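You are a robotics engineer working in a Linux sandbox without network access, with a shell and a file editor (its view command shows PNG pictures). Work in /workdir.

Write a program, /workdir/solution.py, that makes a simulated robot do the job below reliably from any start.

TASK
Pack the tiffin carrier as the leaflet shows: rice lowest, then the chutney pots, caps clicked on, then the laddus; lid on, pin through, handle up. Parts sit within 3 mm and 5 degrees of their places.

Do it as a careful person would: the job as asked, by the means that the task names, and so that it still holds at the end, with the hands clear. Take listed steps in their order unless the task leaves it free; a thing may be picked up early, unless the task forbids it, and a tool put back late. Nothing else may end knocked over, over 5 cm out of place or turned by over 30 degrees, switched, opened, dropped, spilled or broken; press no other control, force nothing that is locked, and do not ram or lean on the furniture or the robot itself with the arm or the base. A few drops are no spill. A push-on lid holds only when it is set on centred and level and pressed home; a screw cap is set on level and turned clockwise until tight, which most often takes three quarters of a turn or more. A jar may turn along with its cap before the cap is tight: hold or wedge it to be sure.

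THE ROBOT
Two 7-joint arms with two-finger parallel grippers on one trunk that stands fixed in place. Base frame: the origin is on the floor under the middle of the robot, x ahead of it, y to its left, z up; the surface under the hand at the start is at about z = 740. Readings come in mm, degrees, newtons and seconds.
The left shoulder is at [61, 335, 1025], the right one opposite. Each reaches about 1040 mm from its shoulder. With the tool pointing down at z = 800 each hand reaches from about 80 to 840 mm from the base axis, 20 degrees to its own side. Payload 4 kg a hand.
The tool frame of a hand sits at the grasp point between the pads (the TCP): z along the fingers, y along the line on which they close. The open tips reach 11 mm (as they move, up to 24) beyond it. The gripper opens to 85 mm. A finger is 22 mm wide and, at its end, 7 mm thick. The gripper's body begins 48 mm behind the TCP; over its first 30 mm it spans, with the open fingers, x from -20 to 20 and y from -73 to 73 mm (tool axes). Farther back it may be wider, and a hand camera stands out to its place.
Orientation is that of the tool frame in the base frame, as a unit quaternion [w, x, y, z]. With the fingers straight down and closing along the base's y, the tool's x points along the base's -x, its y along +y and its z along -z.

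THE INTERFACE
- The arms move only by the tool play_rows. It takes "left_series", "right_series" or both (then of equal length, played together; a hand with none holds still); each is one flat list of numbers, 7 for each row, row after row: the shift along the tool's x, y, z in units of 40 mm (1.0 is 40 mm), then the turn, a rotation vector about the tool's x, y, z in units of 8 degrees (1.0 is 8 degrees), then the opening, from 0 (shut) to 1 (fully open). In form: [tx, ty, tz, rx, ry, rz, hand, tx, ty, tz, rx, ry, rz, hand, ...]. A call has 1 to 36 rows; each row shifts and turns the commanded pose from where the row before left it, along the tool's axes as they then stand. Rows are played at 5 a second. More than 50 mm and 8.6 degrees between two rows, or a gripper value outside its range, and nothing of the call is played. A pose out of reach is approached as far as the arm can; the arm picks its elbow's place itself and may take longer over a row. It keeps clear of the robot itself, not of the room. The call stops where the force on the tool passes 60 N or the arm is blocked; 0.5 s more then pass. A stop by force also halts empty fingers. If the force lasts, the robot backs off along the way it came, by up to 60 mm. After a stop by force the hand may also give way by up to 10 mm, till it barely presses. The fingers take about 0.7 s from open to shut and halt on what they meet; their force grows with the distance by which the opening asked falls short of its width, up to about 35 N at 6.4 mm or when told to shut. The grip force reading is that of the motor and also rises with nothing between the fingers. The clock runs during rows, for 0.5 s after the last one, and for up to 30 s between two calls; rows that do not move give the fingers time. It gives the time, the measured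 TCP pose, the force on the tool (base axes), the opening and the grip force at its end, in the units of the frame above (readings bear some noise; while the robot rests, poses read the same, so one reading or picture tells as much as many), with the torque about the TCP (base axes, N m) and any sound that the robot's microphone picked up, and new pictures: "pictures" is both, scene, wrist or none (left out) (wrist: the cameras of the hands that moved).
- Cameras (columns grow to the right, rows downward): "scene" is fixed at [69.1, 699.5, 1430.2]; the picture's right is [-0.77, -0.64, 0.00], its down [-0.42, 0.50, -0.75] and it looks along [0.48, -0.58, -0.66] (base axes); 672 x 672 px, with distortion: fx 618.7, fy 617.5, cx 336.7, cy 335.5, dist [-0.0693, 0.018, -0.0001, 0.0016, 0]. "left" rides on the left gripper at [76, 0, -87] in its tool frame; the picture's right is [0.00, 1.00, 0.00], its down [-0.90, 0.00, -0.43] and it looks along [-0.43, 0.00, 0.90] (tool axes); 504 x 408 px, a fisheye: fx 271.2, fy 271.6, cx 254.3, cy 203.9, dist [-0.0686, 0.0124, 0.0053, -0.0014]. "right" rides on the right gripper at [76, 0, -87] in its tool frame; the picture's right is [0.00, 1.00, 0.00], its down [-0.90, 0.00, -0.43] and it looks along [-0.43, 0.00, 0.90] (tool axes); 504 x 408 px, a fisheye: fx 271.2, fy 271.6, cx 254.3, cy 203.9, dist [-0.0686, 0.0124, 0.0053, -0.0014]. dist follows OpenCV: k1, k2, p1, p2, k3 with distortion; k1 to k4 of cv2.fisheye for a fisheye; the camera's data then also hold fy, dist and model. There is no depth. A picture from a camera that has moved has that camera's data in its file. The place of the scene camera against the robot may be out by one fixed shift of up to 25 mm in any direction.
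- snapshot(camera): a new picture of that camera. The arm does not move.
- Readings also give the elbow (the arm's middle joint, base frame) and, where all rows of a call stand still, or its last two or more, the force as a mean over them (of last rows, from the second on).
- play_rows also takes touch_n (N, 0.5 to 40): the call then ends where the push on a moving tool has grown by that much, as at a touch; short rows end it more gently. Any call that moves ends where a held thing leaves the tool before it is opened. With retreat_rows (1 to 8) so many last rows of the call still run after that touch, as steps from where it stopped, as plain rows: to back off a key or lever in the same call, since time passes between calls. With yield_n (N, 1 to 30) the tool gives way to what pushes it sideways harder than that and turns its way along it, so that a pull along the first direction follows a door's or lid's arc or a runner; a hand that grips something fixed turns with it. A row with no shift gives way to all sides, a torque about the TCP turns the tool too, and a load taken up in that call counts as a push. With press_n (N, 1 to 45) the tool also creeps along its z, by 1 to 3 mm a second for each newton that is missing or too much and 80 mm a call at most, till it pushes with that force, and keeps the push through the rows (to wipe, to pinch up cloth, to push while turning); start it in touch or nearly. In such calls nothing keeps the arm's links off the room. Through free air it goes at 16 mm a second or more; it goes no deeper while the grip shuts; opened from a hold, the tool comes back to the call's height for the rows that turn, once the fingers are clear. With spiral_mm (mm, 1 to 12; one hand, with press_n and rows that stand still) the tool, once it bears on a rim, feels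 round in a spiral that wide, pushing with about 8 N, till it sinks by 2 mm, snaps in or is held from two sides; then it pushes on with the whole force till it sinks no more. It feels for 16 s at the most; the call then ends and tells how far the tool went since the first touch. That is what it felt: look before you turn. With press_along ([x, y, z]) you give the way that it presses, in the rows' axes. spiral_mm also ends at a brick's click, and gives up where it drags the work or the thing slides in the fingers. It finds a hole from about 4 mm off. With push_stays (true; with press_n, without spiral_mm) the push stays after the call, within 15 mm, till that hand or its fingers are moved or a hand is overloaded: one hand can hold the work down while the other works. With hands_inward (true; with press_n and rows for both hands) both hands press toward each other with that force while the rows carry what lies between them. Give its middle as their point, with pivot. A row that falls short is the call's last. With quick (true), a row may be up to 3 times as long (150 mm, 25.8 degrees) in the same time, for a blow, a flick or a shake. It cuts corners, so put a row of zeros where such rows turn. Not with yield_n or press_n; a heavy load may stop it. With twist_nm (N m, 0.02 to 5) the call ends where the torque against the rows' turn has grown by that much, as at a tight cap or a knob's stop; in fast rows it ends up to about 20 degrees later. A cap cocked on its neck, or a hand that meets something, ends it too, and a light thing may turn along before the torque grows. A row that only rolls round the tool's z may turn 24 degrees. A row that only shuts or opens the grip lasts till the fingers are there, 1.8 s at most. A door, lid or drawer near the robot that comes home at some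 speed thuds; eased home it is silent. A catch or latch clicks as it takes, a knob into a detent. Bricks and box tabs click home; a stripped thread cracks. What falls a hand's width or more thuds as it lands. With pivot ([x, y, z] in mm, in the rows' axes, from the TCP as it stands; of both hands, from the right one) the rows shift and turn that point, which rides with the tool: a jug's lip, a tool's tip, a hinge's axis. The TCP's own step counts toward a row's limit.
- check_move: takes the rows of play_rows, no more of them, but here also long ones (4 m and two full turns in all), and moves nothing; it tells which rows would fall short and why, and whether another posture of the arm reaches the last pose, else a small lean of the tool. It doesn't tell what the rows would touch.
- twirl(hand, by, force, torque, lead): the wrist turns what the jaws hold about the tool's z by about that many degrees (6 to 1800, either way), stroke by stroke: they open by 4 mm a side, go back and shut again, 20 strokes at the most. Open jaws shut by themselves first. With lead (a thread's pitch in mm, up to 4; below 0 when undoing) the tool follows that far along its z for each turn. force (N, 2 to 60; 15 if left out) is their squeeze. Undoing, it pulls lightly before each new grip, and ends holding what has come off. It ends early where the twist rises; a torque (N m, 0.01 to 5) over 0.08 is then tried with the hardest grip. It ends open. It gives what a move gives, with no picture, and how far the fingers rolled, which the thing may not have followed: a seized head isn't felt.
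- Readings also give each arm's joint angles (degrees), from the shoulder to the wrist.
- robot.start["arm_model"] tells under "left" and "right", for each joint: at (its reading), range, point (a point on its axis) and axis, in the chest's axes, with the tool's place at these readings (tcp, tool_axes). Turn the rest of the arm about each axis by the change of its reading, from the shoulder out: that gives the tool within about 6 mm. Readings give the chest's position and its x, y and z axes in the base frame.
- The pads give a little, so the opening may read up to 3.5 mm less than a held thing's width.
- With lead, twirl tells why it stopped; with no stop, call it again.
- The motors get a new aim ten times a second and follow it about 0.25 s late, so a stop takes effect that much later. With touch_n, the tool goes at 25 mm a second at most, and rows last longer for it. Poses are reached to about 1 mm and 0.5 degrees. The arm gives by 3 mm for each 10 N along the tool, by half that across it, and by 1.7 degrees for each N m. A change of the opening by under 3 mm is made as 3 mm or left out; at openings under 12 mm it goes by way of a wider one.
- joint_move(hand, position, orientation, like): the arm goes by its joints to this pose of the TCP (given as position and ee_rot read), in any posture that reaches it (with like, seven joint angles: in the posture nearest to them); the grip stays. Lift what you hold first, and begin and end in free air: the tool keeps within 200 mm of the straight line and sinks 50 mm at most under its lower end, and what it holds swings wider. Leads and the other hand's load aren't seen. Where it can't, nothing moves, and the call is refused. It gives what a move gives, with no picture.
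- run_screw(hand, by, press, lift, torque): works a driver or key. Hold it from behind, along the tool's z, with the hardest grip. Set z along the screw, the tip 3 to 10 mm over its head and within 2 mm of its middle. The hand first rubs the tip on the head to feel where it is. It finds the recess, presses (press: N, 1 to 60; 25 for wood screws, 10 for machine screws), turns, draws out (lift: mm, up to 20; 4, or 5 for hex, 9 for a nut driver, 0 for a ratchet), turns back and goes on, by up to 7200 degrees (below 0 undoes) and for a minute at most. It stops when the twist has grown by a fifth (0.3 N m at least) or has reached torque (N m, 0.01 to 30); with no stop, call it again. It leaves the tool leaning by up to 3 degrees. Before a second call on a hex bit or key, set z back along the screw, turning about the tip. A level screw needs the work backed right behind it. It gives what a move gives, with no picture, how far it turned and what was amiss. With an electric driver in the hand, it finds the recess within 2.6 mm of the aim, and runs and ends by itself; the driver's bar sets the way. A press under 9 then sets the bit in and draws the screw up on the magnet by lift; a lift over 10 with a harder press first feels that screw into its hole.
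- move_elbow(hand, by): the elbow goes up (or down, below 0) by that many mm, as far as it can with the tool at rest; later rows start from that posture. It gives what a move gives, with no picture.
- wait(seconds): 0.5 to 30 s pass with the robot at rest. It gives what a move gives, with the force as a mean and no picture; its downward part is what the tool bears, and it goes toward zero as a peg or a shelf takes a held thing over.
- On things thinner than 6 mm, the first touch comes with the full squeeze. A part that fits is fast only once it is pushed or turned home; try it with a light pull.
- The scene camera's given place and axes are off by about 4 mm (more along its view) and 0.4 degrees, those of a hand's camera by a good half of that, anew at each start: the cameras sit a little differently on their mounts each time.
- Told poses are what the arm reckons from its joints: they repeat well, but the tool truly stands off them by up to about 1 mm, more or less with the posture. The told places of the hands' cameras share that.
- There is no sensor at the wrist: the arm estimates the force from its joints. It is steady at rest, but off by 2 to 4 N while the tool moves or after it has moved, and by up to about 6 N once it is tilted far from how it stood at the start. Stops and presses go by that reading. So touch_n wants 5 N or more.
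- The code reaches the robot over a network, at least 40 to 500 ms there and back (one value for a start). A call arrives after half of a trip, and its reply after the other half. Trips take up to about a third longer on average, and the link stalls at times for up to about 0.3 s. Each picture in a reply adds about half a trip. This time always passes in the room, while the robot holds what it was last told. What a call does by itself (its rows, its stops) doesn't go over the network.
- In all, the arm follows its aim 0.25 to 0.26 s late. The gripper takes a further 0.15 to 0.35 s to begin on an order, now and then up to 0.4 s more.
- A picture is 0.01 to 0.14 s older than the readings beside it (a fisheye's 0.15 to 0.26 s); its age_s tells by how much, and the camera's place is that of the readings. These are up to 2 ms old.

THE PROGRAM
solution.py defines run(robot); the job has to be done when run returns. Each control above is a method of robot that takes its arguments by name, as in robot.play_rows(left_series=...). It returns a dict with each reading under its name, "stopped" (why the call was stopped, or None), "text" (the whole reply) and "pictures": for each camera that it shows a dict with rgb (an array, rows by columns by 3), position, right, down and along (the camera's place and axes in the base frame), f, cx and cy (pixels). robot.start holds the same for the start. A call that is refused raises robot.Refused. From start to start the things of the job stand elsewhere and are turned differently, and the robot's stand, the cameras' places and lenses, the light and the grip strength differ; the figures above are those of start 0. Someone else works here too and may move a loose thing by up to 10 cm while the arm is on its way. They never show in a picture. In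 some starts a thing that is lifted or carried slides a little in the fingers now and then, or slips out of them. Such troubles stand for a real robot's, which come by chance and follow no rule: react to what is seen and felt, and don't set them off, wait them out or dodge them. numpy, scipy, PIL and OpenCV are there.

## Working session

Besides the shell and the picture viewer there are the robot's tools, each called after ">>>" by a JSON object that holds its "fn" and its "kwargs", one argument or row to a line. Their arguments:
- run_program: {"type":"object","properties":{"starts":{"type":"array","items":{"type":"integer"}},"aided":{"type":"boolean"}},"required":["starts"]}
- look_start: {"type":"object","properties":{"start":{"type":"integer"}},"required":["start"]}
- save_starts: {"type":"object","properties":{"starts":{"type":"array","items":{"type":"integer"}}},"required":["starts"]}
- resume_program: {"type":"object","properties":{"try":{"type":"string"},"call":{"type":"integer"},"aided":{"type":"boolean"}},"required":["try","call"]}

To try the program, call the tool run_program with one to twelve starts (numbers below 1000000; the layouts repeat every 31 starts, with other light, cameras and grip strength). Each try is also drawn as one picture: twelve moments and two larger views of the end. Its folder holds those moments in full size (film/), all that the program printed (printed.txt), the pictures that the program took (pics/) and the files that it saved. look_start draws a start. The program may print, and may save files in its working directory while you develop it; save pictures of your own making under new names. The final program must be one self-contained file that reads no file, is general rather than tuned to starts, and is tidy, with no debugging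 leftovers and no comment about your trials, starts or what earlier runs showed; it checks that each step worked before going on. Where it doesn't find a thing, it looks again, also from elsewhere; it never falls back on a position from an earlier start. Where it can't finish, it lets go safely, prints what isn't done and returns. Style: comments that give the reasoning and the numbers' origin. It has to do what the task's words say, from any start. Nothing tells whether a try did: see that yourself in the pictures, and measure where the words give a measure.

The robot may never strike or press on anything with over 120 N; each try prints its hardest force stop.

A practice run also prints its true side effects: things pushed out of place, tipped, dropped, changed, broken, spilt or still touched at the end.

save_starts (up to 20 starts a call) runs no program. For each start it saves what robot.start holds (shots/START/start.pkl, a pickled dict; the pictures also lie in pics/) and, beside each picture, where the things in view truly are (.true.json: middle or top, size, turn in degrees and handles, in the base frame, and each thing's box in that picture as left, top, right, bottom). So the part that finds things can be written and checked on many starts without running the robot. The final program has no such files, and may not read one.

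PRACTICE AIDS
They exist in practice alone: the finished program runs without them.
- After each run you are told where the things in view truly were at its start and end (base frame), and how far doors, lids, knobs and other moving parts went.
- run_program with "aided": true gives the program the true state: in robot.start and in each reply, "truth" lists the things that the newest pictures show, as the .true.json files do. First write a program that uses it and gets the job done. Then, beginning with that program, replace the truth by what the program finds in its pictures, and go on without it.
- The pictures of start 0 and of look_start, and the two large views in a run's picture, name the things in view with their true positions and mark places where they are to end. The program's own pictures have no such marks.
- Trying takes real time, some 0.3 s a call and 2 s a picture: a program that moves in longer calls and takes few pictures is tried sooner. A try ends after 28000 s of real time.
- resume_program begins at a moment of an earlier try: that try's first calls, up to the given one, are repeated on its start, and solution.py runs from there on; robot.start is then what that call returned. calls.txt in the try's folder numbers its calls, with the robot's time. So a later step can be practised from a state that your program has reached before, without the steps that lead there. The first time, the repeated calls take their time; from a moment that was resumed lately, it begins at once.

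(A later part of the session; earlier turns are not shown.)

```bash
cd /workdir/dev; cat s4.py
```

```text
# ------------------------------------------------------------------ things
# All sizes were measured on the things, in pictures and by the fingers' opening.

FLOOR, PITCH = 2.6, 50.0   # the lowest tier's foot stands this high, each next one by PITCH higher
TIER_FLOOR = 6.4           # a tier's floor over its foot
CAP_SEAT = 22.0            # a clicked cap's foot over its pot's
FRAME_TOP, HOLE_Z, HINGE_Z, UPRIGHT_X = 207.0, 188.5, 200.5, 73.0
HANDLE_REACH, FOLDED, RAISED = 99.7, -10.0, 90.0
PIN_TIP, PIN_HEAD, PIN_SLOPE = 195.5, 8.3, 1.55  # tip from the head's middle, head's radius, slope as it lies


def handle_line(degrees, raised):
    """Points of the handle's arch in frame axes, the handle raised from level by an angle."""
    x, y, _ = polar(1, np.asarray(degrees, float)).T
    return np.outer(79 * x, X) + np.outer(HANDLE_REACH * y ** 0.71, turn(X, raised) @ Y) + HINGE_Z * Z


def handle_outline(raised):
    wire = np.concatenate([np.arange(1, 10, 1.5), np.arange(11, 68, 3)])
    return np.vstack([rod(handle_line(wire, raised), 1.9), rod(handle_line(180 - wire, raised), 1.9),
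                      rod(handle_line(np.arange(74, 107, 4), raised), 5.5)])


def hoop(radius, x, count):
    """A ring about the x axis."""
    return ring(radius, x, count)[:, (2, 0, 1, 5, 3, 4, 6, 7)]


def pin_outline():
    """The pin's origin is the middle of its head, its x towards the tip."""
    return np.vstack([rod(np.outer(np.linspace(-10, 10, 10), X), PIN_HEAD),
                      rod(np.outer(np.linspace(18, PIN_TIP - 4, 36), X), 2.4),
                      *(hoop(PIN_HEAD - 0.5, x, 24) for x in (-12.5, 12.5))])


# `colour` fills the outline; `border` is the colour whose border the outline follows (None: any edge).
Kind = namedtuple("Kind", "count radius height outline colour border")
KINDS = {
    "frame": Kind(1, 71, 8, ring(71.7, 7.5, 96), None, None),
    "rice tier": Kind(1, 69, 55, ring(69.5, 54, 96), "rice", None),
    "lid": Kind(1, 69, 30, ring(69.6, 6.5, 96), None, None),
    "tier": Kind(2, 69, 55, ring(69.5, 54, 96), None, None),
    "laddu": Kind(4, 20.5, 40, ring(0, 22.3, 48, rounding=19.3), "orange", "orange"),
    "cap": Kind(3, 26.5, 11, ring(27, 11, 48, wall=10), "blue", "blue"),
    "red pot": Kind(1, 23, 30, ring(22.5, 29, 48), "red", "red"),
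    "green pot": Kind(1, 23, 30, ring(22.5, 29, 48), "green", "green"),
    "white pot": Kind(1, 23, 30, ring(22.5, 29, 48), "grey", None),
    "pin": Kind(1, PIN_HEAD, PIN_HEAD, pin_outline(), "red", None),
}
SURE = 0.25  # mean edge strength: a true outline has 0.4 to 0.65, a chance one under 0.2


class Thing:
    """A loose thing; its pose is that of the middle of its foot."""

    sure, tilt, is_round = SURE, 0, True

    def __init__(self, name, pose):
        self.name, self.kind, self.pose = name, KINDS[name], pose
        self.shape = name.split()[-1]
        self.outline, self.strength = self.kind.outline, 0.0

    def fit(self, views, freedoms):
        """Moves the thing to where the views show it. Returns whether they do."""
        pose, self.strength = fit_outline(self.outline, self.kind.border, self.pose, views, freedoms)
        if self.strength > self.sure:
            self.pose = pose
        return self.strength > self.sure

    def refit(self, views, by):
        return self.fit(views, shifts(by, X, Y))

    def still_there(self, view):
        """Whether a poor view, as one in the hand's shade, shows the thing where it is thought to be."""
        strength = fit_outline(self.outline, self.kind.border, self.pose, [view], shifts(3, X, Y))[1]
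        return strength > 0.6 * self.sure or not self.in_view(view)

    def recheck(self, view):
        """Finds the thing where it has been put."""
        return self.refit([view], 7)

    def in_view(self, view, share=0.3):
        return view.sample(view.shown, contour(self.outline, self.pose, view.camera.p)[0]).mean() > share

    def locate(self, views):
        """Finds the whole pose from a rough place."""
        return self.refit(views, 8)

    def posts(self):
        steps = {"laddu": ((27, 20.5), (35, 16), (40, 9)), "lid": ((13, 69), (30, 14))}
        return placed(self.pose, np.array([(0, 0, *step) for step in
                                           steps.get(self.name, [(self.kind.height, self.kind.radius)])]))

    def underside(self):
        """Balls, in the thing's own axes, that stand for it while it is carried."""
        return np.array([(*p, 0) for p in polar(self.kind.radius, np.arange(0, 360, 10))])

    def hollowness(self, views, radius, depth):
        """The edge strength where a floor this far below the top meets the far wall."""
        floor, found = ring(radius, self.kind.height - depth, 48), np.zeros(2)
        for v in views:
            far = floor[floor[:, :3] @ self.pose.R.T @ unit(flat(self.pose.p - v.camera.p)) > 0.6 * radius]
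            total, count = evidence(far, None, self.pose, [v], np.array(shifts(0.5, *np.outer(range(-2, 4), Z))))
            found += total.max(), count
        return found[0] / max(found[1], 1)

    def best_of(self, poses, views):
        self.pose = max(poses, key=lambda pose: evidence(self.outline, None, pose, views, grain=2)[0][0])


class Fallen(Thing):
    """A small thing that lies upside down, or on its side with its top towards +x.

    Its pose is that of the table under its middle.
    """

    # On its side: its tilt, and the height of its middle.
    LYING = {"pot": (90, 22.5), "cap": (90, 26.5), "laddu": (71, 19.3)}

    def __init__(self, name, pose, upside_down=False):
        super().__init__(name, pose)
        tilt, self.middle = self.LYING[self.shape]
        self.tilt, self.is_round = 180 if upside_down else tilt, upside_down
        if self.shape == "pot":
            self.kind = self.kind._replace(border=None)
        if self.tilt == 90:
            # Only the upper arcs of its ends show well; a pot's foot is 1 mm the smaller.
            half = self.kind.height / 2
            ends = np.vstack([hoop(self.middle, half, 44), hoop(self.middle - (self.shape == "pot"), -half, 44)])
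            self.outline = ends[ends[:, 2] > 0.4 * self.middle] + self.middle * np.eye(8)[2]
            self.kind = self.kind._replace(radius=np.hypot(self.middle, half), height=2 * self.middle, border=None)


class Frame(Thing):
    """The carrier's frame with what is stacked in it: up to three tiers, then the lid."""

    sure = 0.22  # of an upright's rounded edges only the outer side shows
    is_round = False

    def __init__(self, name, pose, stacked=0, raised=FOLDED):
        super().__init__(name, pose)
        self.stack(stacked, raised)

    def stack(self, stacked, raised=FOLDED):
        self.stacked, self.raised = stacked, raised
        top = KINDS[("frame", "tier", "tier", "tier", "lid")[stacked]]
        foot = FLOOR + PITCH * (stacked - 1) if stacked else 0
        self.rim, self.top = top.outline + np.eye(8)[2] * foot, foot + top.height
        heights = np.linspace(max(self.top, 100), FRAME_TOP - 5, 8)
        sides = [edge(np.outer(heights, Z) + (x * UPRIGHT_X, y * 9.7, 0), np.tile(s * Z, (8, 1)), 1.6)
                 for x, y, s in product((-1, 1), repeat=3)]
        # A tier may stand 2 mm off the middle, so only the frame's own parts tell its pose.
        self.outline = np.vstack([handle_outline(raised), *sides, self.rim[:0 if stacked else None]])

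    def refit(self, views, by):
        return self.fit(views, shifts(by, X, Y) + turns(0.8 * by, Z))

    def locate(self, views):
        middle = fit_outline(self.rim, None, self.pose, views, shifts(8, X, Y))[0].p
        self.best_of([standing(middle, yaw) for yaw in range(0, 360, 3)], views)
        return self.refit(views, 4)

    def holds(self, thing, place, view):
        """Where, in frame axes, a view from above shows a thing that is to stand near the place; or None."""
        thing.pose = self.pose @ standing(place, 180)
        if not (thing.in_view(view, 0.6) and thing.recheck(view)):
            return None
        # Shade and mirror images at the tier's wall shift the outlines by up to 1 mm along the radius.
        scale = {"pot": 0.97, "cap": 0.98, "laddu": 1.015}.get(thing.shape, 1)
        return self.pose.into(thing.pose.p) * (scale, scale, 1)

    def find_handle(self, view):
        angles = np.arange(FOLDED, RAISED + 10)
        strengths = [evidence(handle_outline(a), None, self.pose, [view], grain=1)[0][0] for a in angles]
        self.stack(self.stacked, angles[np.argmax(strengths)])

    def tipping(self, view):
        """The degrees by which the full carrier is tipped away from a camera on its +x side, going by its seams."""
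        seams = np.vstack([rod(polar(69, np.arange(-75, 76, 5), z), 1.5) for z in np.arange(4) * PITCH + 6.6])
        x, y, _ = self.pose.R.T
        about_far_edge = (*np.cross(np.radians(9) * y, 71 * x), *9 * y)
        pose, _ = fit_outline(seams, None, self.pose, [view], shifts(3, y) + [about_far_edge])
        return -turn_vector(pose.R @ self.pose.R.T) @ y

    def posts(self):
        """The top tier is an open ring, so the fingers may go into it."""
        arch = handle_line(np.arange(1, 180, 2.5), self.raised)
        thick = np.where(np.abs(arch[:, :1]) < 28, 5.5, 2)
        rows = [np.hstack([arch + thick * Z, thick]),
                [(x * UPRIGHT_X, y, FRAME_TOP, 1.6) for x in (-1, 1) for y in np.linspace(-9.5, 9.5, 7)],
                [(*point, 1.2) for point in polar(68, np.arange(0, 360, 3), self.rim[0, 2] + 1)]]
        if self.stacked == 4:
            rows.append([(0, 0, self.top, 14), (0, 0, self.top - 18, 62)])
        return placed(self.pose, np.vstack(rows))


class Pin(Thing):
    """The locking pin, which may lie flat or with one end up on something."""

    is_round = False

    @staticmethod
    def lying(p, yaw, slope=PIN_SLOPE, z=PIN_HEAD):
        return Pose(at_height(p, TABLE + z), turn(Z, yaw) @ turn(Y, slope))

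    @property
    def is_flat(self):
        return np.all(self.pose.out([0 * X, PIN_TIP * X])[:, 2] - TABLE < (PIN_HEAD + 3, 7))

    def refit(self, views, by):
        return self.fit(views, shifts(by, X, Y) + turns(0.5 * by, Z))

    def recheck(self, view):
        """In the frame the shaft's edges don't tell how far in it is; the end of the head's red top does."""
        top = self.pose.out(level_grid((-24, -3), (8, 3), 0.25, PIN_HEAD - 1.5))  # it hangs 1.5 mm low in the holes
        red = view.sample(view.shares["red"], top).mean(1)
        self.pose = self.pose.moved((np.argmax(red > red.max() / 2) * 0.25 - 24 + 12.5) * self.pose.R[:, 0])
        return red.max() > 0.3 and self.still_there(view)

    def locate(self, views):
        self.best_of([self.lying(self.pose.p, yaw, s, 14) for yaw in range(0, 360, 2) for s in (3, -4)], views)
        for size in (8, 3):
            freedoms = shifts(size, X, Y, Z) + turns(size / 2, Z, self.pose.R[:, 1])
            self.pose = fit_outline(self.outline, None, self.pose, views, freedoms)[0]
        if self.is_flat:
            self.pose = self.lying(self.pose.p, self.pose.yaw)
        return self.refit(views, 3)

    def posts(self):
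        line = self.pose.out(np.outer(np.arange(-6, PIN_TIP, 6), X))
        thick = np.where(np.arange(len(line))[:, None] < 3, PIN_HEAD + 1, 3)
        return np.hstack([line + thick * Z, thick])

    def underside(self):
        return np.array([(x, 0, 0, PIN_HEAD if x < 12 else 2.5) for x in np.arange(-6, PIN_TIP, 6)])


class TableMap:
    """The table seen from above, put together from several views."""

    STEP = 3.0

    def __init__(self, views):
        self.views, self.levels = views, {}
        self.grid = level_grid((0, -1150), (1200, 900), self.STEP, TABLE)
        self.bare = self.level(0)["table"]
        self.on_table = np.zeros(self.bare.shape, np.uint8)
        cells = cv2.findNonZero(cv2.erode(np.uint8(self.bare > 0.5), self.disc(9)))
        if cells is None:
            raise Trouble("the table is not to be seen")
        cv2.fillConvexPoly(self.on_table, cv2.convexHull(cells), 1)

    def level(self, z):
        """For each colour, how surely each spot at a height has it. Slanting views count less."""
        z = 8 * round(z / 8)
        if z not in self.levels:
            points, total, weights = self.grid + z * Z, 0, 1e-3
            for v in self.views:
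                pixels = v.project(points)
                weight = values(v.shown, pixels) * np.float32(unit(v.camera.p - points)[..., 2] - 0.45).clip(0)
                total, weights = total + weight * [values(v.shares[c], pixels) for c in COLOURS], weights + weight
            self.levels[z] = dict(zip(COLOURS, total / weights))
        return self.levels[z]

    def forget_pictures(self):
        """Frees some 300 MB once all is found."""
        for view in self.views:
            view.edge_maps.clear()
        self.views, self.levels = [], {}

    def cells(self, points):
        """The map's index of each point."""
        steps = np.round((points[..., :2] - self.grid[0, 0, :2]) / self.STEP).astype(int)
        return tuple(np.clip(steps[..., i], 0, self.bare.shape[i] - 1) for i in (0, 1))

    def disc(self, outer, inner=-1.0):
        cells = int(outer / self.STEP)
        far = self.STEP * np.hypot(*np.mgrid[-cells:cells + 1, -cells:cells + 1])
        return np.uint8((far <= outer) & (far > inner))

    def mean(self, image, outer, inner=-1.0):
        kernel = self.disc(outer, inner)
        return cv2.filter2D(image, -1, kernel / kernel.sum())

    def spots(self, kind, z):
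        """Places where a patch of the kind's size and colour lies at a height within bare table, best first."""
        share = self.level(z)
        inside = share[kind.colour] if kind.colour else 1 - share["table"]
        around = 1 - inside if kind is KINDS["pin"] else share["table"]
        match = self.mean(inside, 0.85 * kind.radius) * self.mean(around, kind.radius + 12, kind.radius + 3) ** 2
        peaks = (match * self.on_table > 0.12) & (match == cv2.dilate(match, self.disc(kind.radius + 6)))
        return [(self.grid[peaks][i], match[peaks][i]) for i in np.argsort(-match[peaks])[:kind.count + 6]]

    def patch(self, image, least_width):
        """The cells of the largest patch on the table that is at least this wide, or None."""
        mask = cv2.morphologyEx(np.uint8(image * self.on_table > 0.6), cv2.MORPH_OPEN, np.ones([least_width // 3] * 2))
        count, labels, stats, _ = cv2.connectedComponentsWithStats(mask)
        return np.float32(self.grid[labels == 1 + stats[1:, 4].argmax()][:, :2]) if count > 1 else None

    def rest_posts(self, things):
        """The pin's rest: a board of 140 x 40 x 8 with notched blocks, 24 high, at its ends."""
        wood = sum(self.level(8)[colour] for colour in ("wood", "orange", "red"))
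        for thing in things:
            if thing.shape != "pin":
                wood[np.linalg.norm(self.grid - thing.pose.p, axis=2) < thing.kind.radius + 8] = 0
        cells = self.patch(cv2.morphologyEx(wood, cv2.MORPH_CLOSE, self.disc(9)), 21)  # the pin may lie across it
        if cells is None:
            return np.zeros((0, 4))
        middle, sides, angle = cv2.minAreaRect(cells)
        rest = standing((*middle, TABLE), angle + 90 * (sides[1] > sides[0]))
        return placed(rest, np.array([(x, y, 25 if abs(x) > 50 else 8, 7) for x in range(-64, 65, 8) for y in (-14, 0, 14)]))

    def leaflet_posts(self):
        """The leaflet: from its foot, the long side towards the robot, it rises at 61 degrees to 270 mm."""
        cells = self.patch(self.bare < 0.25, 45)
        if cells is None:
            return np.zeros((0, 4))
        corners = cv2.approxPolyDP(cv2.convexHull(cells), 6, True)[:, 0]
        a, b = min(zip(corners, np.roll(corners, 1, 0)),
                   key=lambda side: np.linalg.norm(side[0] + side[1]) / 2 - min(apart(*side), 350))
        leaflet = standing((*a, TABLE), heading(a - b) + 90)
        behind, along = ((cells - a) @ leaflet.R[:2, :2]).T
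        foot = along[behind < 40]
        return placed(leaflet, np.array([(x, y, min(1.8 * x + 8, 275), 9) for x in range(6, 170, 12)
                                         for y in np.linspace(foot.min(), foot.max(), 36)]))


def find_things(table, wanted, stacked, raised):
    """The wanted things (names with their counts) that the map's views show."""
    found = []
    for name, kind in KINDS.items():
        make, z = Thing, kind.outline[0, 2]
        if name == "frame":
            make = partial(Frame, stacked=stacked, raised=raised)
            z = make(name, standing(Z)).rim[0, 2]
        elif name == "pin":
            make, z = Pin, 16
        candidates = []
        for p, match in table.spots(kind, z) if wanted[name] else ():
            thing = make(name, standing(p))
            # The pin alone may lie over another thing, but its head can't be the red pot.
            if all(apart(p, other.pose.p) > other.kind.radius + thing.kind.radius - 10 for other in found) \
                    and thing.locate(table.views):
                candidates.append((thing.strength * match ** 0.5, thing))
        for _, thing in sorted(candidates, key=lambda c: -c[0]):
            same = [other for other in found if other.name == name]
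            if len(same) < wanted[name] and all(apart(thing.pose.p, o.pose.p) > 30 for o in same):
                found.append(thing)
    return found


def examine(name, p, views):
    """A small thing near a place as close views show it, upright or fallen; None if it isn't there."""
    thing = Thing(name, standing(p))
    if name == "laddu":
        if not thing.refit(views, 10):
            return None
        # Only on its side does it show the white cup above its middle, on a quarter of this ring.
        normals = polar(0.88, np.arange(0, 360, 10), 0.48)
        points, white, weights = thing.pose.p + 21 * Z + 18 * normals, 0, 1e-6
        for v in views:
            weight = ((unit(v.camera.p - points) * normals).sum(1) - 0.3).clip(0) * v.sample(v.shown, points)
            white, weights = white + weight * (v.sample(v.tones, points)[:, 1] > -0.5), weights + weight
        cup = flat(white / weights @ normals) / len(normals)
        return Fallen(name, standing(thing.pose.p, heading(-cup))) if np.linalg.norm(cup) > 0.1 else thing
    over, sides = Fallen(name, thing.pose, upside_down=True), [Fallen(name, standing(p, a)) for a in range(0, 360, 20)]
    over.refit(views, 10)
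    for side in sides:
        side.fit(views, shifts(10, X, Y) + turns(12, Z))
    best = max([over, *sides], key=lambda fallen: fallen.strength)
    if best is not over or best.strength < SURE:
        return best if best.strength > SURE else None
    # A cap's top gives under 0.2 and its inside over 0.5; a pot's foot under 0.05 and its chutney over 0.12.
    if over.hollowness(views, 25, 9.5) > 0.33 if name == "cap" else over.hollowness(views, 21, 9) < 0.08:
        return over
    thing.pose, inside = over.pose, level_grid(over.pose.p - 10, over.pose.p + 10, 4, TABLE + 20)
    return thing if max(v.sample(v.shares[thing.kind.colour], inside).mean() for v in views) > 0.4 else None
```

```bash
cd /workdir/dev; cat s5.py
```

```text
# ---------------------------------------------------------------- planning

Step = namedtuple("Step", "name place")                      # the place of the thing's foot, in frame axes
Hold = namedtuple("Hold", "tool opening width release")      # the tool's pose in the thing's axes; openings
Fitting = namedtuple("Fitting", "hold place entry")          # a way into the frame: from place + entry to place
Stand = namedtuple("Stand", "arm thing hold pose slant")     # a thing's pose at which an arm can take or leave it

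POT_SLOTS = {"green pot": 90, "red pot": 210, "white pot": 330}  # as in the leaflet's view from above
STEPS = [Step("rice tier", FLOOR * Z), Step("tier", (FLOOR + PITCH) * Z),
         *(Step(name, polar(36.5, slot, FLOOR + PITCH + TIER_FLOOR)) for name, slot in POT_SLOTS.items()),
         *(Step("cap", polar(36.5, slot, FLOOR + PITCH + TIER_FLOOR + CAP_SEAT)) for slot in POT_SLOTS.values()),
         Step("tier", (FLOOR + 2 * PITCH) * Z),
         *(Step("laddu", polar(40, slot, FLOOR + 2 * PITCH + TIER_FLOOR)) for slot in (45, 135, 225, 315)),
         Step("lid", (FLOOR + 3 * PITCH) * Z), Step("pin", np.array([91.5, 0, HOLE_Z]))]

# The point that the pads close on, how far it lies behind their tips, the
# opening on the way in, the thing's width there, and the opening to let go.
GRIPS = {"tier": ((0, 67.3, 42), 13, 26, 3.5, 18), "lid": ((0, 0, 25), 8, 50, 27, 45),
         "pot": ((0, 0, 22), 7, 64, 46, 51), "cap": ((0, 0, 8), 3.6, 72, 52.5, 58),
         "laddu": ((0, 0, 20), 8, 60, 39, 46), "frame": ((UPRIGHT_X, -15, 188), 13, 24, 3, 20)}
PAD = 11.0  # half a pad's width


def make_hold(point, R, depth, opening, width, release):
    """The hold is raised as far as it takes to keep the fingers 1.2 mm off the table."""
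    tool = tips_at(point + depth * R[:, 2], R, width)
    lowest = tool.out(hand_balls(round(width))[:, :3])[:, 2].min()
    return Hold(tool.moved(max(1.2 - lowest, 0) * Z), opening, width, release)


def round_hold(shape, lean, side=1):
    point, *sizes = GRIPS[shape]
    return make_hold(np.multiply(point, (1, side, 1)), pointing_down(0, lean), *sizes)


def pin_hold(along, yaw, lean, roll=0):
    """A hold on the head or, further along, on the shaft; the roll is about the pin."""
    pin = Pin.lying(0 * X, 0).moved(-TABLE * Z)
    sizes = (4, 30, 16.6, 28) if along < 12 else (4, 15, 4.6, 15)
    hold = make_hold(pin.out(along * X), turn(X, roll) @ pointing_down(yaw, lean), *sizes)
    return hold._replace(tool=pin.inverse() @ hold.tool)


@lru_cache(None)
def table_holds(shape, tilt=0):
    """Holds for moving a thing about on the table, the surest first."""
    if 0 < tilt < 180:
        return [make_hold(Fallen.LYING[shape][1] * Z, pointing_down(yaw, lean), PAD, *GRIPS[shape][2:])
                for lean in (0, -15, 15, -30) for yaw in (0, 180)]
    if shape == "frame":
        # An upright's faces are pinched beside the handle's hinge.
        point, *sizes = GRIPS[shape]
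        return [make_hold(np.add(np.multiply(point, (x, 1, 1)), 0.2 * lean * Y), turn(X, lean) @ pointing_down(yaw), *sizes)
                for lean in (0, 20) for x in (1, -1) for yaw in (90, 270)]
    if shape == "pin":
        # A pin that lies far off and across the arm can only be reached with a roll, which the head is too low for.
        ways = [way for way in product((0, 30, 75, 120), (0, 15, -15, 28, -28, 40, -40), (0, 10, -10, 20, -20))
                if way[0] or not way[2]]
        ways.sort(key=lambda way: way[0] / 3 + abs(way[1]) / 2 + 2 * abs(way[2]))
        return [pin_hold(along, yaw, lean, roll) for along, lean, roll in ways for yaw in (0, 180)]
    return [round_hold(shape, lean, side) for lean in (0, -15, -25, 15, -35, 25, -42)
            for side in ((1, -1) if shape == "tier" else (1,))]


def strokes(thing, hold):
    """Pairs of tool poses, in a fallen thing's axes, between which the hand turns it upright.

    Near the table the hand can lean from -50 to 40 degrees, so a stroke makes
    a quarter turn. Leaning pads reach 16 mm below their middle, which is
    therefore kept 17 mm from the face that is down before or after the stroke.
    """
    half, side = KINDS[thing.name].height / 2, np.sign(hold.tool.R[1, 1])
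    level = 22.3 if thing.shape == "laddu" else 17
    beside, middle = max(17 - half, 0) * X, thing.middle * Z
    ways = [(level * Z, middle - beside), (middle + beside, level * Z)][thing.tilt < 180:]
    leans = side * min(thing.tilt, 90) * np.array([-0.5, 0.5]) - 5
    axes = [pointing_down(90 - 90 * side, lean) for lean in leans]
    return [[tips_at(point + PAD * R[:, 2], R, hold.width) for point, R in zip(way, axes)] for way in ways]


def fittings(step):
    """The ways to bring the step's thing to its place, the roomiest first.

    They were found by testing the hand's shape against the frame, the tier
    and the neighbours; each leaves 3 mm or more. Fingers close along the
    tier's wall, and the wrist leans to the middle to miss the uprights.
    """
    shape, slot = step.name.split()[-1], heading(step.place)
    if shape == "pin":
        # The lean keeps the hand behind the head and off the upright.
        entry = (UPRIGHT_X + 14 + PIN_TIP - step.place[0]) * X
        return [Fitting(pin_hold(-4, 0, 30), standing(step.place, 180), entry)]
    if shape == "tier":
        # Held on the side away from the handle, with the camera towards one upright or the other.
        ways = [(90 + side * (90 - yaw), lean, side) for side in (-1, 1)
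                for yaw, lean in ((12, 0), (-8, -15), (-15, -25), (22, 15), (-28, -35), (25, 25))]
    elif shape == "lid":
        ways = [(yaw, lean, 1) for lean in (0, -15, -25, -35) for yaw in range(0, 360, 45)]
    elif shape == "laddu":
        skew = -8 * np.sign(step.place[0] * step.place[1])
        ways = [(slot + 180 + skew / 2, -20, 1), (slot + 180 + skew, -11, 1), (slot + skew, 11, 1)]
    elif step.place[1] > 0:
        ways = [(slot, 6, 1), (slot + 180, -15, 1), (slot + 180, -25, 1)]
    else:
        ways = [(slot + 180, lean, 1) for lean in (-15, -10, -22)]
    return [Fitting(round_hold(shape, lean, side), standing(step.place, yaw), (FRAME_TOP + 10 - step.place[2]) * Z)
            for yaw, lean, side in ways]


FITTINGS = [fittings(step) for step in STEPS]


def fitting_ease(arm, frame_pose, fitting):
    tool = fitting.place @ fitting.hold.tool
    return min(arm.ease(frame_pose @ tool), arm.ease(frame_pose @ tool.moved(fitting.entry)))


def handle_grasp(frame_pose, R, raised):
    """The pads hold the handle's 11 mm grip 9 mm behind their tips."""
    return frame_pose @ tips_at(handle_line([90], raised)[0] + 9 * R[:, 2], R, 11)


def handle_ways(arms, frame_pose):
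    """Arms and tool axes (in frame axes) that can swing the handle up, the most upright first."""
    for (roll, lean), arm, yaw in product(((0, 0), (20, 0), (-20, 0), (0, 20), (0, -20)), arms, (0, 180)):
        R = turn(X, roll) @ pointing_down(yaw, lean)
        if all(arm.ease(handle_grasp(frame_pose, R, raised).moved(over * Z)) > 1
               for raised, over in ((FOLDED, 0), (FOLDED, 45), (40, 0), (RAISED, 20))):
            yield arm, R


class Scene:
    """What stands on the table, and where the arms can take and leave things."""

    def __init__(self, table, things, arms, setbacks):
        self.table, self.arms, self.fresh = table, arms, True
        self.setbacks = setbacks  # how often the present step has failed
        self.frame = next(t for t in things if t.name == "frame")
        self.loose = [t for t in things if t is not self.frame]
        self.goal = None  # the frame's pose to be, while it has yet to be put there
        self.fixtures = [posts for posts in (table.rest_posts(things), table.leaflet_posts()) if len(posts)]
        self.odd = []     # places where something small lies that is not known yet

    def obstacles(self, *but):
        odd = [np.array([(*at_height(p, TABLE + 53), 30)]) for p in self.odd]
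        return self.fixtures + odd + [t.posts() for t in (self.frame, *self.loose) if t not in but]

    def mark_odd_spots(self):
        spots = self.table.spots(KINDS["white pot"]._replace(count=30, colour=None), 24)
        self.odd = [p for p, _ in spots if clearance(np.array([(*p, 0)]), self.obstacles()) > 10][:5]

    def check_around(self, thing, view):
        """A neighbour that has left its place may now stand in the hand's way."""
        for other in () if self.fresh else self.loose:
            if other is not thing and apart(other.pose.p, thing.pose.p) < 170 + other.kind.radius \
                    and other.in_view(view, 0.6) and not other.refit([view], 4):
                inside = other.pose.out(other.outline[:, :3] * (0.7, 0.7, 1))
                if view.sample(view.shares["table"], inside).mean() > 0.2:
                    raise Trouble(f"the {other.name} has been moved")

    def top(self, thing):
        """The TCP's height for carrying the thing. The frame need only clear the tiers, the pin's tip the leaflet."""
        return {"frame": TABLE + 272, "pin": TABLE + 310}.get(thing.shape, CRUISE)

    def room(self, stand, obstacles):
        """The least gap on the way up from a stand. What the load starts on or beside doesn't count."""
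        arm, thing, hold = stand[:3]
        load = placed(hold.tool.inverse(), thing.underside())
        least = 20
        for n, pose in enumerate(arm.ascent(stand.pose @ hold.tool, stand.slant, self.top(thing))):
            least = min(least, clearance(arm.balls(pose, hold.opening), obstacles))
            if n > 2:
                least = min(least, clearance(placed(pose, load), obstacles) + 2)
            if least < 3:
                break
        return least

    def best_stand(self, stands, enough=12):
        """The first of the stands with enough room, else the roomiest with 3 mm, else None."""
        best, most = None, 3
        for stand in stands:
            for slant in (False, True)[:1 + (stand.hold.tool.R[2, 2] > -0.99)]:
                room = self.room(stand._replace(slant=slant), self.obstacles(stand.thing))
                if room > most:
                    best, most = stand._replace(slant=slant), room + 1
                if room >= enough:
                    return best
        return best

    @staticmethod
    def stands(arm, thing, hold, pose, least=1):
        """The stands within reach for a thing at a pose, the easiest first. Round things may be taken from any side."""
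        poses = [standing(pose.p, yaw) for yaw in range(0, 360, 12)] if thing.is_round else [pose]
        rated = [(arm.ease(pose @ hold.tool), n) for n, pose in enumerate(poses)]
        return [Stand(arm, thing, hold, poses[n], False) for ease, n in sorted(rated, reverse=True) if ease > least]

    def in_turn(self, ways):
        """After every second setback, the next of the ways comes first."""
        first = self.setbacks // 2 % len(ways)
        return ways[first:] + ways[:first]

    def usable(self, number):
        return [(arm, fitting) for fitting in self.in_turn(FITTINGS[number]) for arm in self.arms
                if fitting_ease(arm, self.goal or self.frame.pose, fitting) > 0]

    def direct_way(self, number, places):
        """A stand at one of the places (thing, pose) and a fitting that go together, or None."""
        options = [(fitting, stand) for arm, fitting in self.usable(number)
                   for thing, pose in places for stand in self.stands(arm, thing, fitting.hold, pose)]
        stand = self.best_stand(stand for _, stand in options)
        return stand and (stand, next(f for f, s in options if s.hold is stand.hold))

    def gaps(self, obstacles):
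        """For each cell of the table's map, its distance to the nearest obstacle or edge."""
        free = self.table.on_table.copy()
        for x, y, _, radius in chain(*obstacles):
            row, column = self.table.cells(np.array([x, y]))
            cv2.circle(free, (int(column), int(row)), int(radius / self.table.STEP), 0, -1)
        return cv2.distanceTransform(free, cv2.DIST_L2, 5) * self.table.STEP

    def free_poses(self, thing, arm, kept=()):
        """Poses for the thing on free table, roomy ones in the arm's easy reach first."""
        # The hand needs 150 mm round the frame's middle.
        frame = np.array([(*pose.p, 150) for pose in (self.frame.pose, self.goal) if pose])
        gaps = self.gaps([*self.obstacles(thing), frame, *kept])
        points, rated = self.table.grid[::7, ::7][gaps[::7, ::7] > thing.kind.radius + 12], []
        inside = np.minimum(self.gaps([])[self.table.cells(points)], 130)  # from the edge, what falls could roll off
        for yaw in (0,) if thing.is_round else range(0, 360, 30):
            balls = placed(standing(0 * Z, yaw), thing.underside())
            gap = (gaps[self.table.cells(points[:, None] + balls[:, :3])] - balls[:, 3]).min(1)
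            merit = np.minimum(gap, 50) + inside / 4 - np.linalg.norm(points - self.frame.pose.p, axis=1) / 100 \
                - np.abs(np.linalg.norm(flat(points - arm.shoulder), axis=1) - 500) / 8
            rated += [(m, p, yaw) for m, p, g in zip(merit, points, gap) if g > 12]
        rated.sort(key=lambda r: -r[0])
        return ((Pin.lying if thing.shape == "pin" else standing)(p, yaw) for _, p, yaw in rated)

    def free_stand(self, arm, thing, hold, near, kept=(), then=None):
        """Where the arm can leave a thing that it holds, near an arm and fit for the step `then`, or None."""
        for pose in islice(self.free_poses(thing, near, kept), 150):
            stand = self.best_stand(self.stands(arm, thing, hold, pose)[:5])
            if stand and (then is None or self.direct_way(then, [(thing, pose)])):
                return stand

    def any_stand(self, thing):
        """A stand to take the thing at all, if need be near the arm's true limits, which lie at an ease of -6."""
        for least in (1, -3):
            stand = self.best_stand((stand for hold in table_holds(thing.shape, thing.tilt) for arm in self.in_turn(self.arms)
                                     for stand in self.stands(arm, thing, hold, thing.pose, least)), enough=8)
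            if stand:
                return stand

    def can_turn(self, stand):
        """Whether the arm has reach and room to turn a fallen thing upright at the stand."""
        arm, thing, hold = stand[:3]
        ends = [stand.pose @ tool for stroke in strokes(thing, hold) for tool in stroke]
        poses = ends + [stand.pose @ hold.tool, arm.drawn_in(ends[-1].lifted_to(CRUISE))]
        return all(arm.ease(pose) > 2 for pose in poses[:-1]) and arm.ease(poses[-1]) > -1 \
            and all(clearance(arm.balls(pose, hold.opening), self.obstacles(thing)) > 10 for pose in poses)

    def way_upright(self, thing):
        """Stands to take a fallen thing and to turn it upright, or None."""
        take = self.any_stand(thing)
        for pose in islice(self.free_poses(thing, take.arm), 3000) if take else ():
            leave = self.best_stand(filter(self.can_turn, self.stands(take.arm, thing, take.hold, pose)))
            if leave:
                return take, leave

    def way_aside(self, thing, kept=(), then=None):
        """Stands to take a thing and to leave it on free table, or None."""
        take = self.any_stand(thing)
        packers = [arm for arm, _ in self.usable(then)] if then is not None else []
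        if take:
            near = packers[0] if packers and take.arm not in packers else take.arm
            leave = self.free_stand(take.arm, thing, take.hold, near, kept, then)
            return leave and (take, leave)

    def suits(self, frame_pose, done, least):
        """Whether the steps to come can be done with the frame there, each by the arm on its things' side."""
        for number in range(done, len(STEPS)):
            big = KINDS[STEPS[number].name].radius > 50
            alike = [t.pose.p for t in self.loose if (t.kind.radius > 50) == big] or [frame_pose.p]
            arm = min(self.arms, key=lambda a: apart(a.shoulder, np.mean(alike, 0)))
            if not any(fitting_ease(arm, frame_pose, fitting) > least for fitting in FITTINGS[number]):
                return False
        return any(handle_ways(self.arms, frame_pose))

    def in_the_way(self, p):
        return [t for t in self.loose if clearance(np.array([(*p, 71)]), [t.posts()]) < 12]

    def frame_goal(self, done):
        """The pose for the frame that suits all steps and takes the least work."""
        here, gaps = self.frame.pose, self.gaps(self.fixtures)
        points = np.vstack([here.p, self.table.grid[::5, ::5][gaps[::5, ::5] > 78]])
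        cost = np.linalg.norm(points - here.p, axis=1) / 100
        for thing in self.loose:
            posts = thing.posts()
            gap = (cdist(points[:, :2], posts[:, :2]) - posts[:, 3]).min(1) - 71
            # Things in the way must be moved first, and near ones are hard to take.
            cost += (gap < 12) * (6 if thing.kind.radius > 50 else 3) + np.clip((60 - gap) / 30, 0, 1.6)
        yaws = here.yaw + np.array(sorted(range(-180, 180, 10), key=abs))
        for p in points[np.argsort(cost)]:
            # No fitting for the slots nearest to the arm reaches further than 660 mm.
            if min(apart(p, arm.shoulder) for arm in self.arms) < 660:
                for yaw in yaws:
                    if self.suits(standing(p, yaw), done, 4):
                        return standing(p, yaw)
        raise Trouble("there is no place for the frame within reach")

    def frame_way(self, goal):
        """Stands to take the frame and leave it at the goal, or turned as near to that as one hold allows."""
        takes = [self.best_stand(self.stands(arm, self.frame, hold, self.frame.pose))
                 for hold in table_holds("frame") for arm in self.arms]
        for short in sorted(range(-150, 180, 30), key=abs):
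            for take in filter(None, takes):
                leave = self.best_stand(self.stands(take.arm, self.frame, take.hold, standing(goal.p, goal.yaw + short)))
                if leave:
                    return take, leave
        raise Trouble("the frame can't be reached")
```

```bash
cd /workdir/dev; sed -n 1,330p s6.py
```

```text
# ---------------------------------------------------------------- carrying

# Where else the pin's tip may truly be, as mm (down, aside); a hole leaves it 2 mm of play. Its weight turns it down.
PIN_SEARCH = ((0, 0), (3, 0), (0, 2.5), (0, -2.5), (-3, 0), (6, 0), (3, 2.5), (3, -2.5), (9, 0))


class Carry:
    """One thing's way in one hand, from its stand to its place."""

    def __init__(self, scene, stand):
        self.scene, self.source = scene, stand
        self.arm, self.thing, self.hold = stand[:3]
        self.top = scene.top(self.thing)
        self.in_hand = None                # the thing's pose in tool axes, while it is held
        self.taken = self.first = None     # that pose as the fingers closed, and a picture of it
        self.aim = self.seen = None        # in frame axes: where it is to stand, and where it was last seen
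        self.left_at = self.grasp = None   # the tool's pose as it let go there, and the same counted from `seen`

    def way_up(self, tool, slant=False):
        return self.arm.ascent(tool, slant, self.top)

    def rise(self, slant=False):
        self.arm.play(self.way_up(self.arm.pose, slant)[1:], still=2)

    def lower(self, way):
        """Goes down a way up, feeling for anything that has come into it."""
        for stop in way[::-1]:
            if self.arm.feel(stop, 5):
                raise Trouble(f"something is in the way of the {self.thing.name}")

    def sight(self, by):
        view, thing = self.arm.look(), self.thing
        if thing.in_view(view) and not thing.refit([view], by):
            raise Trouble(f"the {thing.name} is no longer where it was")
        return view

    def take(self):
        """Someone may move the thing at any time, so it is looked at from the top, halfway and between the fingers."""
        arm, thing, slant = self.arm, self.thing, self.source.slant
        thing.pose = self.source.pose

        def way():
            return self.way_up(thing.pose @ self.hold.tool, slant)

        arm.travel(way()[-1], opening=self.hold.opening)
        self.scene.check_around(thing, self.sight(10))
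        try:
            arm.play(way()[:3:-1], still=2)
            self.sight(4)
            self.lower([way()[0], way()[2]] if slant else way()[:1])
            if not thing.still_there(arm.look()):
                raise Trouble(f"the {thing.name} is no longer where it was")
            self.close()
        finally:
            if self.in_hand is None and arm.opening != self.hold.opening:
                arm.grip(self.hold.opening)
            self.rise(slant)

    def squeeze(self):
        arm, hold = self.arm, self.hold
        if self.thing.shape == "laddu":
            # 2.5 mm short of its width gives about 6 N. With less than that, the fingers chatter.
            arm.grip(37.6)
            if arm.width < 39.9:
                asked = arm.width - 2.5
                arm.grip(44)  # the opening only follows changes of over 3 mm
                arm.grip(asked)
        else:
            # 4 mm short of a thing's width gives some 20 N, 7 mm the full 35 N.
            arm.grip(hold.width - (4 if self.thing.shape == "pot" else 7.5))
        if not self.grips() or arm.width > hold.width + 3:
            raise Trouble(f"the fingers missed the {self.thing.name}")

    def grips(self):
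        """Whether something keeps the fingers from the opening asked.

        Free ones read up to 0.5 mm over it and, unless they are nearly shut, no force.
        """
        arm = self.arm
        return arm.width > arm.opening + 1.3 or arm.opening > 20 and arm.read("finger_force") > 1.5

    def close(self):
        seen, planned = self.arm.pose.inverse() @ self.thing.pose, self.hold.tool.inverse()
        self.squeeze()
        self.first = self.arm.look()
        # The jaws centre a thing along their closing line, and a tier's wall across it too; the rest is as it was seen.
        self.in_hand = self.taken = planned.moved((seen.p - planned.p) * (self.thing.shape != "tier", 0, 1))
        self.arm.pivot = self.in_hand.out(PIN_TIP / 2 * X * (self.thing.shape == "pin"))

    def release(self):
        self.left_at, self.grasp = self.arm.pose, None
        self.arm.grip(self.hold.release)
        self.in_hand, self.arm.pivot = None, np.zeros(3)

    def seen_in_hand(self, view, near, by):
        """The load's pose in tool axes. Things slide straight up or down in the fingers."""
        outline, border = self.thing.outline, self.thing.kind.border
        if self.thing.shape == "pot":  # from so near, the chutney's own edge could pass for the rim
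            outline, border = np.vstack([outline, ring(21, 20, 48)]), None
        return view.tool.inverse() @ fit_outline(outline, border, view.tool @ near, [view], shifts(by, Z))[0]

    def look(self):
        """A picture past the load, whose pose in the fingers is checked first."""
        view, thing = self.arm.look(), self.thing
        if not self.grips():
            raise Slip(f"the {thing.name} has left the hand")
        if thing.is_round:
            # Only the change since the first picture counts, which leaves the camera's errors out.
            bias = self.seen_in_hand(self.first, self.taken, 4).inverse() @ self.taken
            seen = self.seen_in_hand(view, self.in_hand, 18) @ bias
            if difference(seen, self.in_hand) > 2.5:  # less is within the picture's error
                self.in_hand = seen
            foot = thing.underside()[:, :3] * 1.05
            view.hide(view.tool.out(self.in_hand.out(np.vstack([foot, foot + thing.kind.height * Z]))))
        thing.pose = view.tool @ self.in_hand
        return view

    def head_end(self, view):
        """The last row of the picture that shows the held pin's red head."""
        column, row = np.int32(view.project(view.tool.out(self.taken.p)))
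        red = view.tones[:row + 35, column - 12:column + 13] @ (1, 0.5, 0) > 0.62  # between red and wood
        return np.flatnonzero(red.mean(1) > 0.25).max(initial=0)

    def check_hold(self, view):
        """The fittings leave no room for a load that has slid far; it has to be taken anew."""
        if self.thing.shape == "pin":  # 9 rows are 4 mm of slide or 16 degrees of droop; highlights take up to 5
            slid = self.head_end(view) < self.head_end(self.first) - 8
        else:
            slid = difference(self.in_hand, self.taken) > 7
        if slid:
            raise Trouble(f"the {self.thing.name} has slid in the fingers")

    def set_down(self, goal, early):
        """Lowers the load until it bears. Returns whether that is no more than `early` mm above the goal."""
        arm = self.arm
        if self.thing.shape == "laddu":  # its light hold would slide before a touch is felt
            arm.feel(goal.moved(0.5 * Z), 3)
        elif not arm.feel(goal.moved(-20 * Z), 2):
            raise Trouble(f"the {self.thing.name} finds nothing to stand on")
        return arm.pose.p[2] - goal.p[2] < early

    def shift_to(self, goal):
        """Moves a load that stands in the frame by a few mm, just off its floor."""
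        self.arm.move(self.arm.pose.moved(2 * Z), goal.moved(2 * Z), step=2, still=2)
        self.set_down(goal, 3)

    def turn_upright(self, pose):
        """Between the strokes the fingers stay on either side of the thing, so that it can't roll off."""
        arm = self.arm
        arm.pivot = (tip_reach(self.hold.width) - PAD) * Z
        arm.grip(self.hold.opening)  # the least brush topples a cap that stands on its rim
        for stroke in strokes(self.thing, self.hold):
            start, end = (pose @ tool for tool in stroke)
            arm.move(arm.pose.moved(3 * Z), start.moved(3 * Z), start, step=6, still=2)
            try:
                self.squeeze()
                arm.move(start.moved(18 * Z), end.moved(18 * Z), end.moved(8 * Z), step=6, still=2)
                self.set_down(end, 0)
            finally:
                arm.grip(self.hold.opening)
        arm.pivot = np.zeros(3)

    def leave(self, stand, upright=False):
        """Puts the load down on the table."""
        arm = self.arm

        def way():
            return self.way_up(stand.pose @ self.in_hand.inverse(), stand.slant)

        arm.travel(way()[-1], top=self.top)
        self.look()
        try:
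            self.lower(way()[3:-1:3])
            self.look()
            if not self.set_down(way()[0], 22):
                raise Trouble(f"something is in the way of the {self.thing.name}")
            self.release()
            self.thing.pose = stand.pose
            if upright:
                self.turn_upright(stand.pose)
        finally:
            self.rise(stand.slant)

    def sight_frame(self, R):
        """Looks at the frame from above. The load hides too much of it to tell its turn anew."""
        arm, frame = self.arm, self.scene.frame
        arm.travel(arm.viewpoint(frame.pose.p, frame.pose.R @ R, self.top), top=self.top)
        view = self.look()
        if not frame.fit([view], shifts(10, X, Y)):
            raise Trouble("the frame is no longer where it was")
        self.check_hold(view)
        return view

    def pack(self, fitting, pot=None):
        """Lowers the load to its place in the frame, a cap onto its pot."""
        arm, frame = self.arm, self.scene.frame
        place = Pose(at_height(pot.seen if pot else self.aim, self.aim[2]), fitting.place.R)

        def goal():
            return frame.pose @ place.moved(miss) @ self.in_hand.inverse()

        # A load that lands on a rim, 5 mm (a cap 7 mm) too high, is tried again a little to each side.
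        for miss in (0 * X, *polar(1.5, heading(place.p) + np.array([180, 60, 300]))):
            view = self.sight_frame(place.R @ self.in_hand.R.T)
            seen = pot and frame.holds(pot.thing, place.p - CAP_SEAT * Z, view)
            if seen is not None:
                place = Pose(at_height(seen, place.p[2]), place.R)
            arm.move(goal().moved(fitting.entry), step=30, still=2)
            try:
                self.lower([goal().moved(25 * Z)])
                self.check_hold(self.look())
                self.lower([goal().moved(10 * Z)])
                if self.set_down(goal(), 5 if pot else 3.2):
                    if pot:  # the press drags the pot aside by some 3 mm
                        self.press()
                        self.shift_to(frame.pose @ Pose(self.aim, place.R) @ self.in_hand.inverse())
                    return self.release()
            finally:
                self.rise()
        raise Trouble(f"the {self.thing.name} does not come to rest at its height")

    def inspect(self, frame, view):
        """Finds the packed thing in a view from above. Returns whether it is there."""
        seen = frame.holds(self.thing, self.aim if self.seen is None else at_height(self.seen, self.aim[2]), view)
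        if seen is not None:
            self.seen = seen
            self.grasp = self.grasp or (frame.pose.inverse() @ self.left_at).moved(-seen)
        return seen is not None

    def nudge(self, frame):
        """Takes the packed thing again as it was left, and moves it to its aim."""
        arm = self.arm
        start = (frame.pose @ self.grasp.moved(self.seen)).lifted_to(TABLE + self.aim[2] + self.hold.tool.p[2])
        arm.travel(arm.drawn_in(start.lifted_to(CRUISE)), opening=self.hold.release)
        arm.move(start.moved(max(TABLE + FRAME_TOP + 40 - start.p[2], 20) * Z))
        try:
            self.lower([start])
            self.squeeze()
            off = arm.pose.R @ (start.into(arm.pose.p) * (1, 0, 1))  # along the closing line, the jaws take that out
            self.shift_to(start.moved(flat(off + frame.pose.R @ (self.aim - self.seen))))
        finally:
            self.release()
            self.rise()

    def press(self):
        """Presses the cap until it clicks."""
        arm = self.arm
        # The arm gives twice as much along the tool as across it: this way of creeping pushes straight down.
        along, resting = unit((-Z @ arm.pose.R) * (0.5, 0.5, 1)), arm.read("force")[2]
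        for force in (12, 22, 30, 38, 45):
            arm.play([], still=8, press_n=force, press_along=[float(v) for v in along])
            clicked = "snap" in arm.rig.reading["text"]
            if clicked:
                break
        for _ in range(4):  # the arm's springing, 0.3 mm for each newton, is taken back the way it came
            push = arm.read("force")[2] - resting
            if push > 3:
                arm.move(arm.pose.moved(-(0.3 * push + 0.8) * arm.pose.R @ along), step=4, still=2)
        if not clicked:
            raise Trouble("the cap does not click")

    def thread(self, fitting):
        """Pushes the pin through both uprights."""
        arm, frame, place = self.arm, self.scene.frame, fitting.place

        def goal(tip):
            return frame.pose @ place.moved((tip + PIN_TIP - place.p[0]) * X) @ self.in_hand.inverse()

        def strain():
            view = self.look()
            self.check_hold(view)
            return np.array([arm.read("force") @ frame.pose.R[:, 0], frame.tipping(view)])

        def goes_to(tip, free):
            """A pin that misses a hole tips the carrier, with some 5 N and by a degree for each 3 mm."""
            now = arm.pose.out(self.in_hand.out(PIN_TIP * X))
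            arm.move(arm.pose.moved(frame.pose.out((tip, 0, HOLE_Z)) - now), step=3, still=3)
            return np.all(strain() - free < (3, 2.3))

        def passes(hole, beyond):
            held = self.in_hand
            for down, aside in PIN_SEARCH:
                self.in_hand = held @ Pose(0 * X, turn((0, down, aside), np.degrees(1 / PIN_TIP)))
                arm.move(goal(hole + 7), step=6, still=3)
                free = strain()
                if all(goes_to(hole - depth, free) for depth in beyond):
                    return True
            return False

        self.sight_frame(place.R @ self.in_hand.R.T)
        arm.travel(*self.way_up(goal(UPRIGHT_X + 14))[::-1], top=self.top)
        try:
            if not (passes(UPRIGHT_X, (12, 24)) and passes(-UPRIGHT_X, (12, 22))):
                raise Trouble("the pin does not find its holes")
            arm.move(goal(place.p[0] - PIN_TIP), step=4, still=2)
        except Trouble:
            arm.move(goal(UPRIGHT_X + 14), step=8)
            raise
        self.release()
        arm.move(arm.pose.moved(-50 * arm.pose.R[:, 2]), step=15)


# --------------------------------------------------------------------- job

# Bearing, distance, roll and lean of the views over the table; the rolled ones help to calibrate.
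SURVEY = ((22, 380, 0, -20), (22, 600, 0, -20), (-18, 600, 0, -20), (-18, 380, 0, -20), (0, 500, 100, 0), (0, 500, -100, 0))


class Job:
    def __init__(self, robot):
        self.rig = Rig(robot)
        self.arms = list(self.rig.arms)
        self.scene = self.carry = self.active = None
        self.done, self.setbacks, self.finished = 0, 0, False
        self.layer = {}            # the carries of the things that lie uppermost in the frame, by slot
        self.upright = []          # places at which things are known to stand upright
        self.offset = np.zeros(3)  # how far the top tier stands off the frame's middle

    def use(self, arm):
        """Only one arm is over the table at a time; with None, neither is."""
        if self.active not in (None, arm):
            self.active.park()
        self.active = arm
        return arm

    def sweep(self, arm, stations, skew):
        views = []
        for bearing, far, roll, lean in stations:
```

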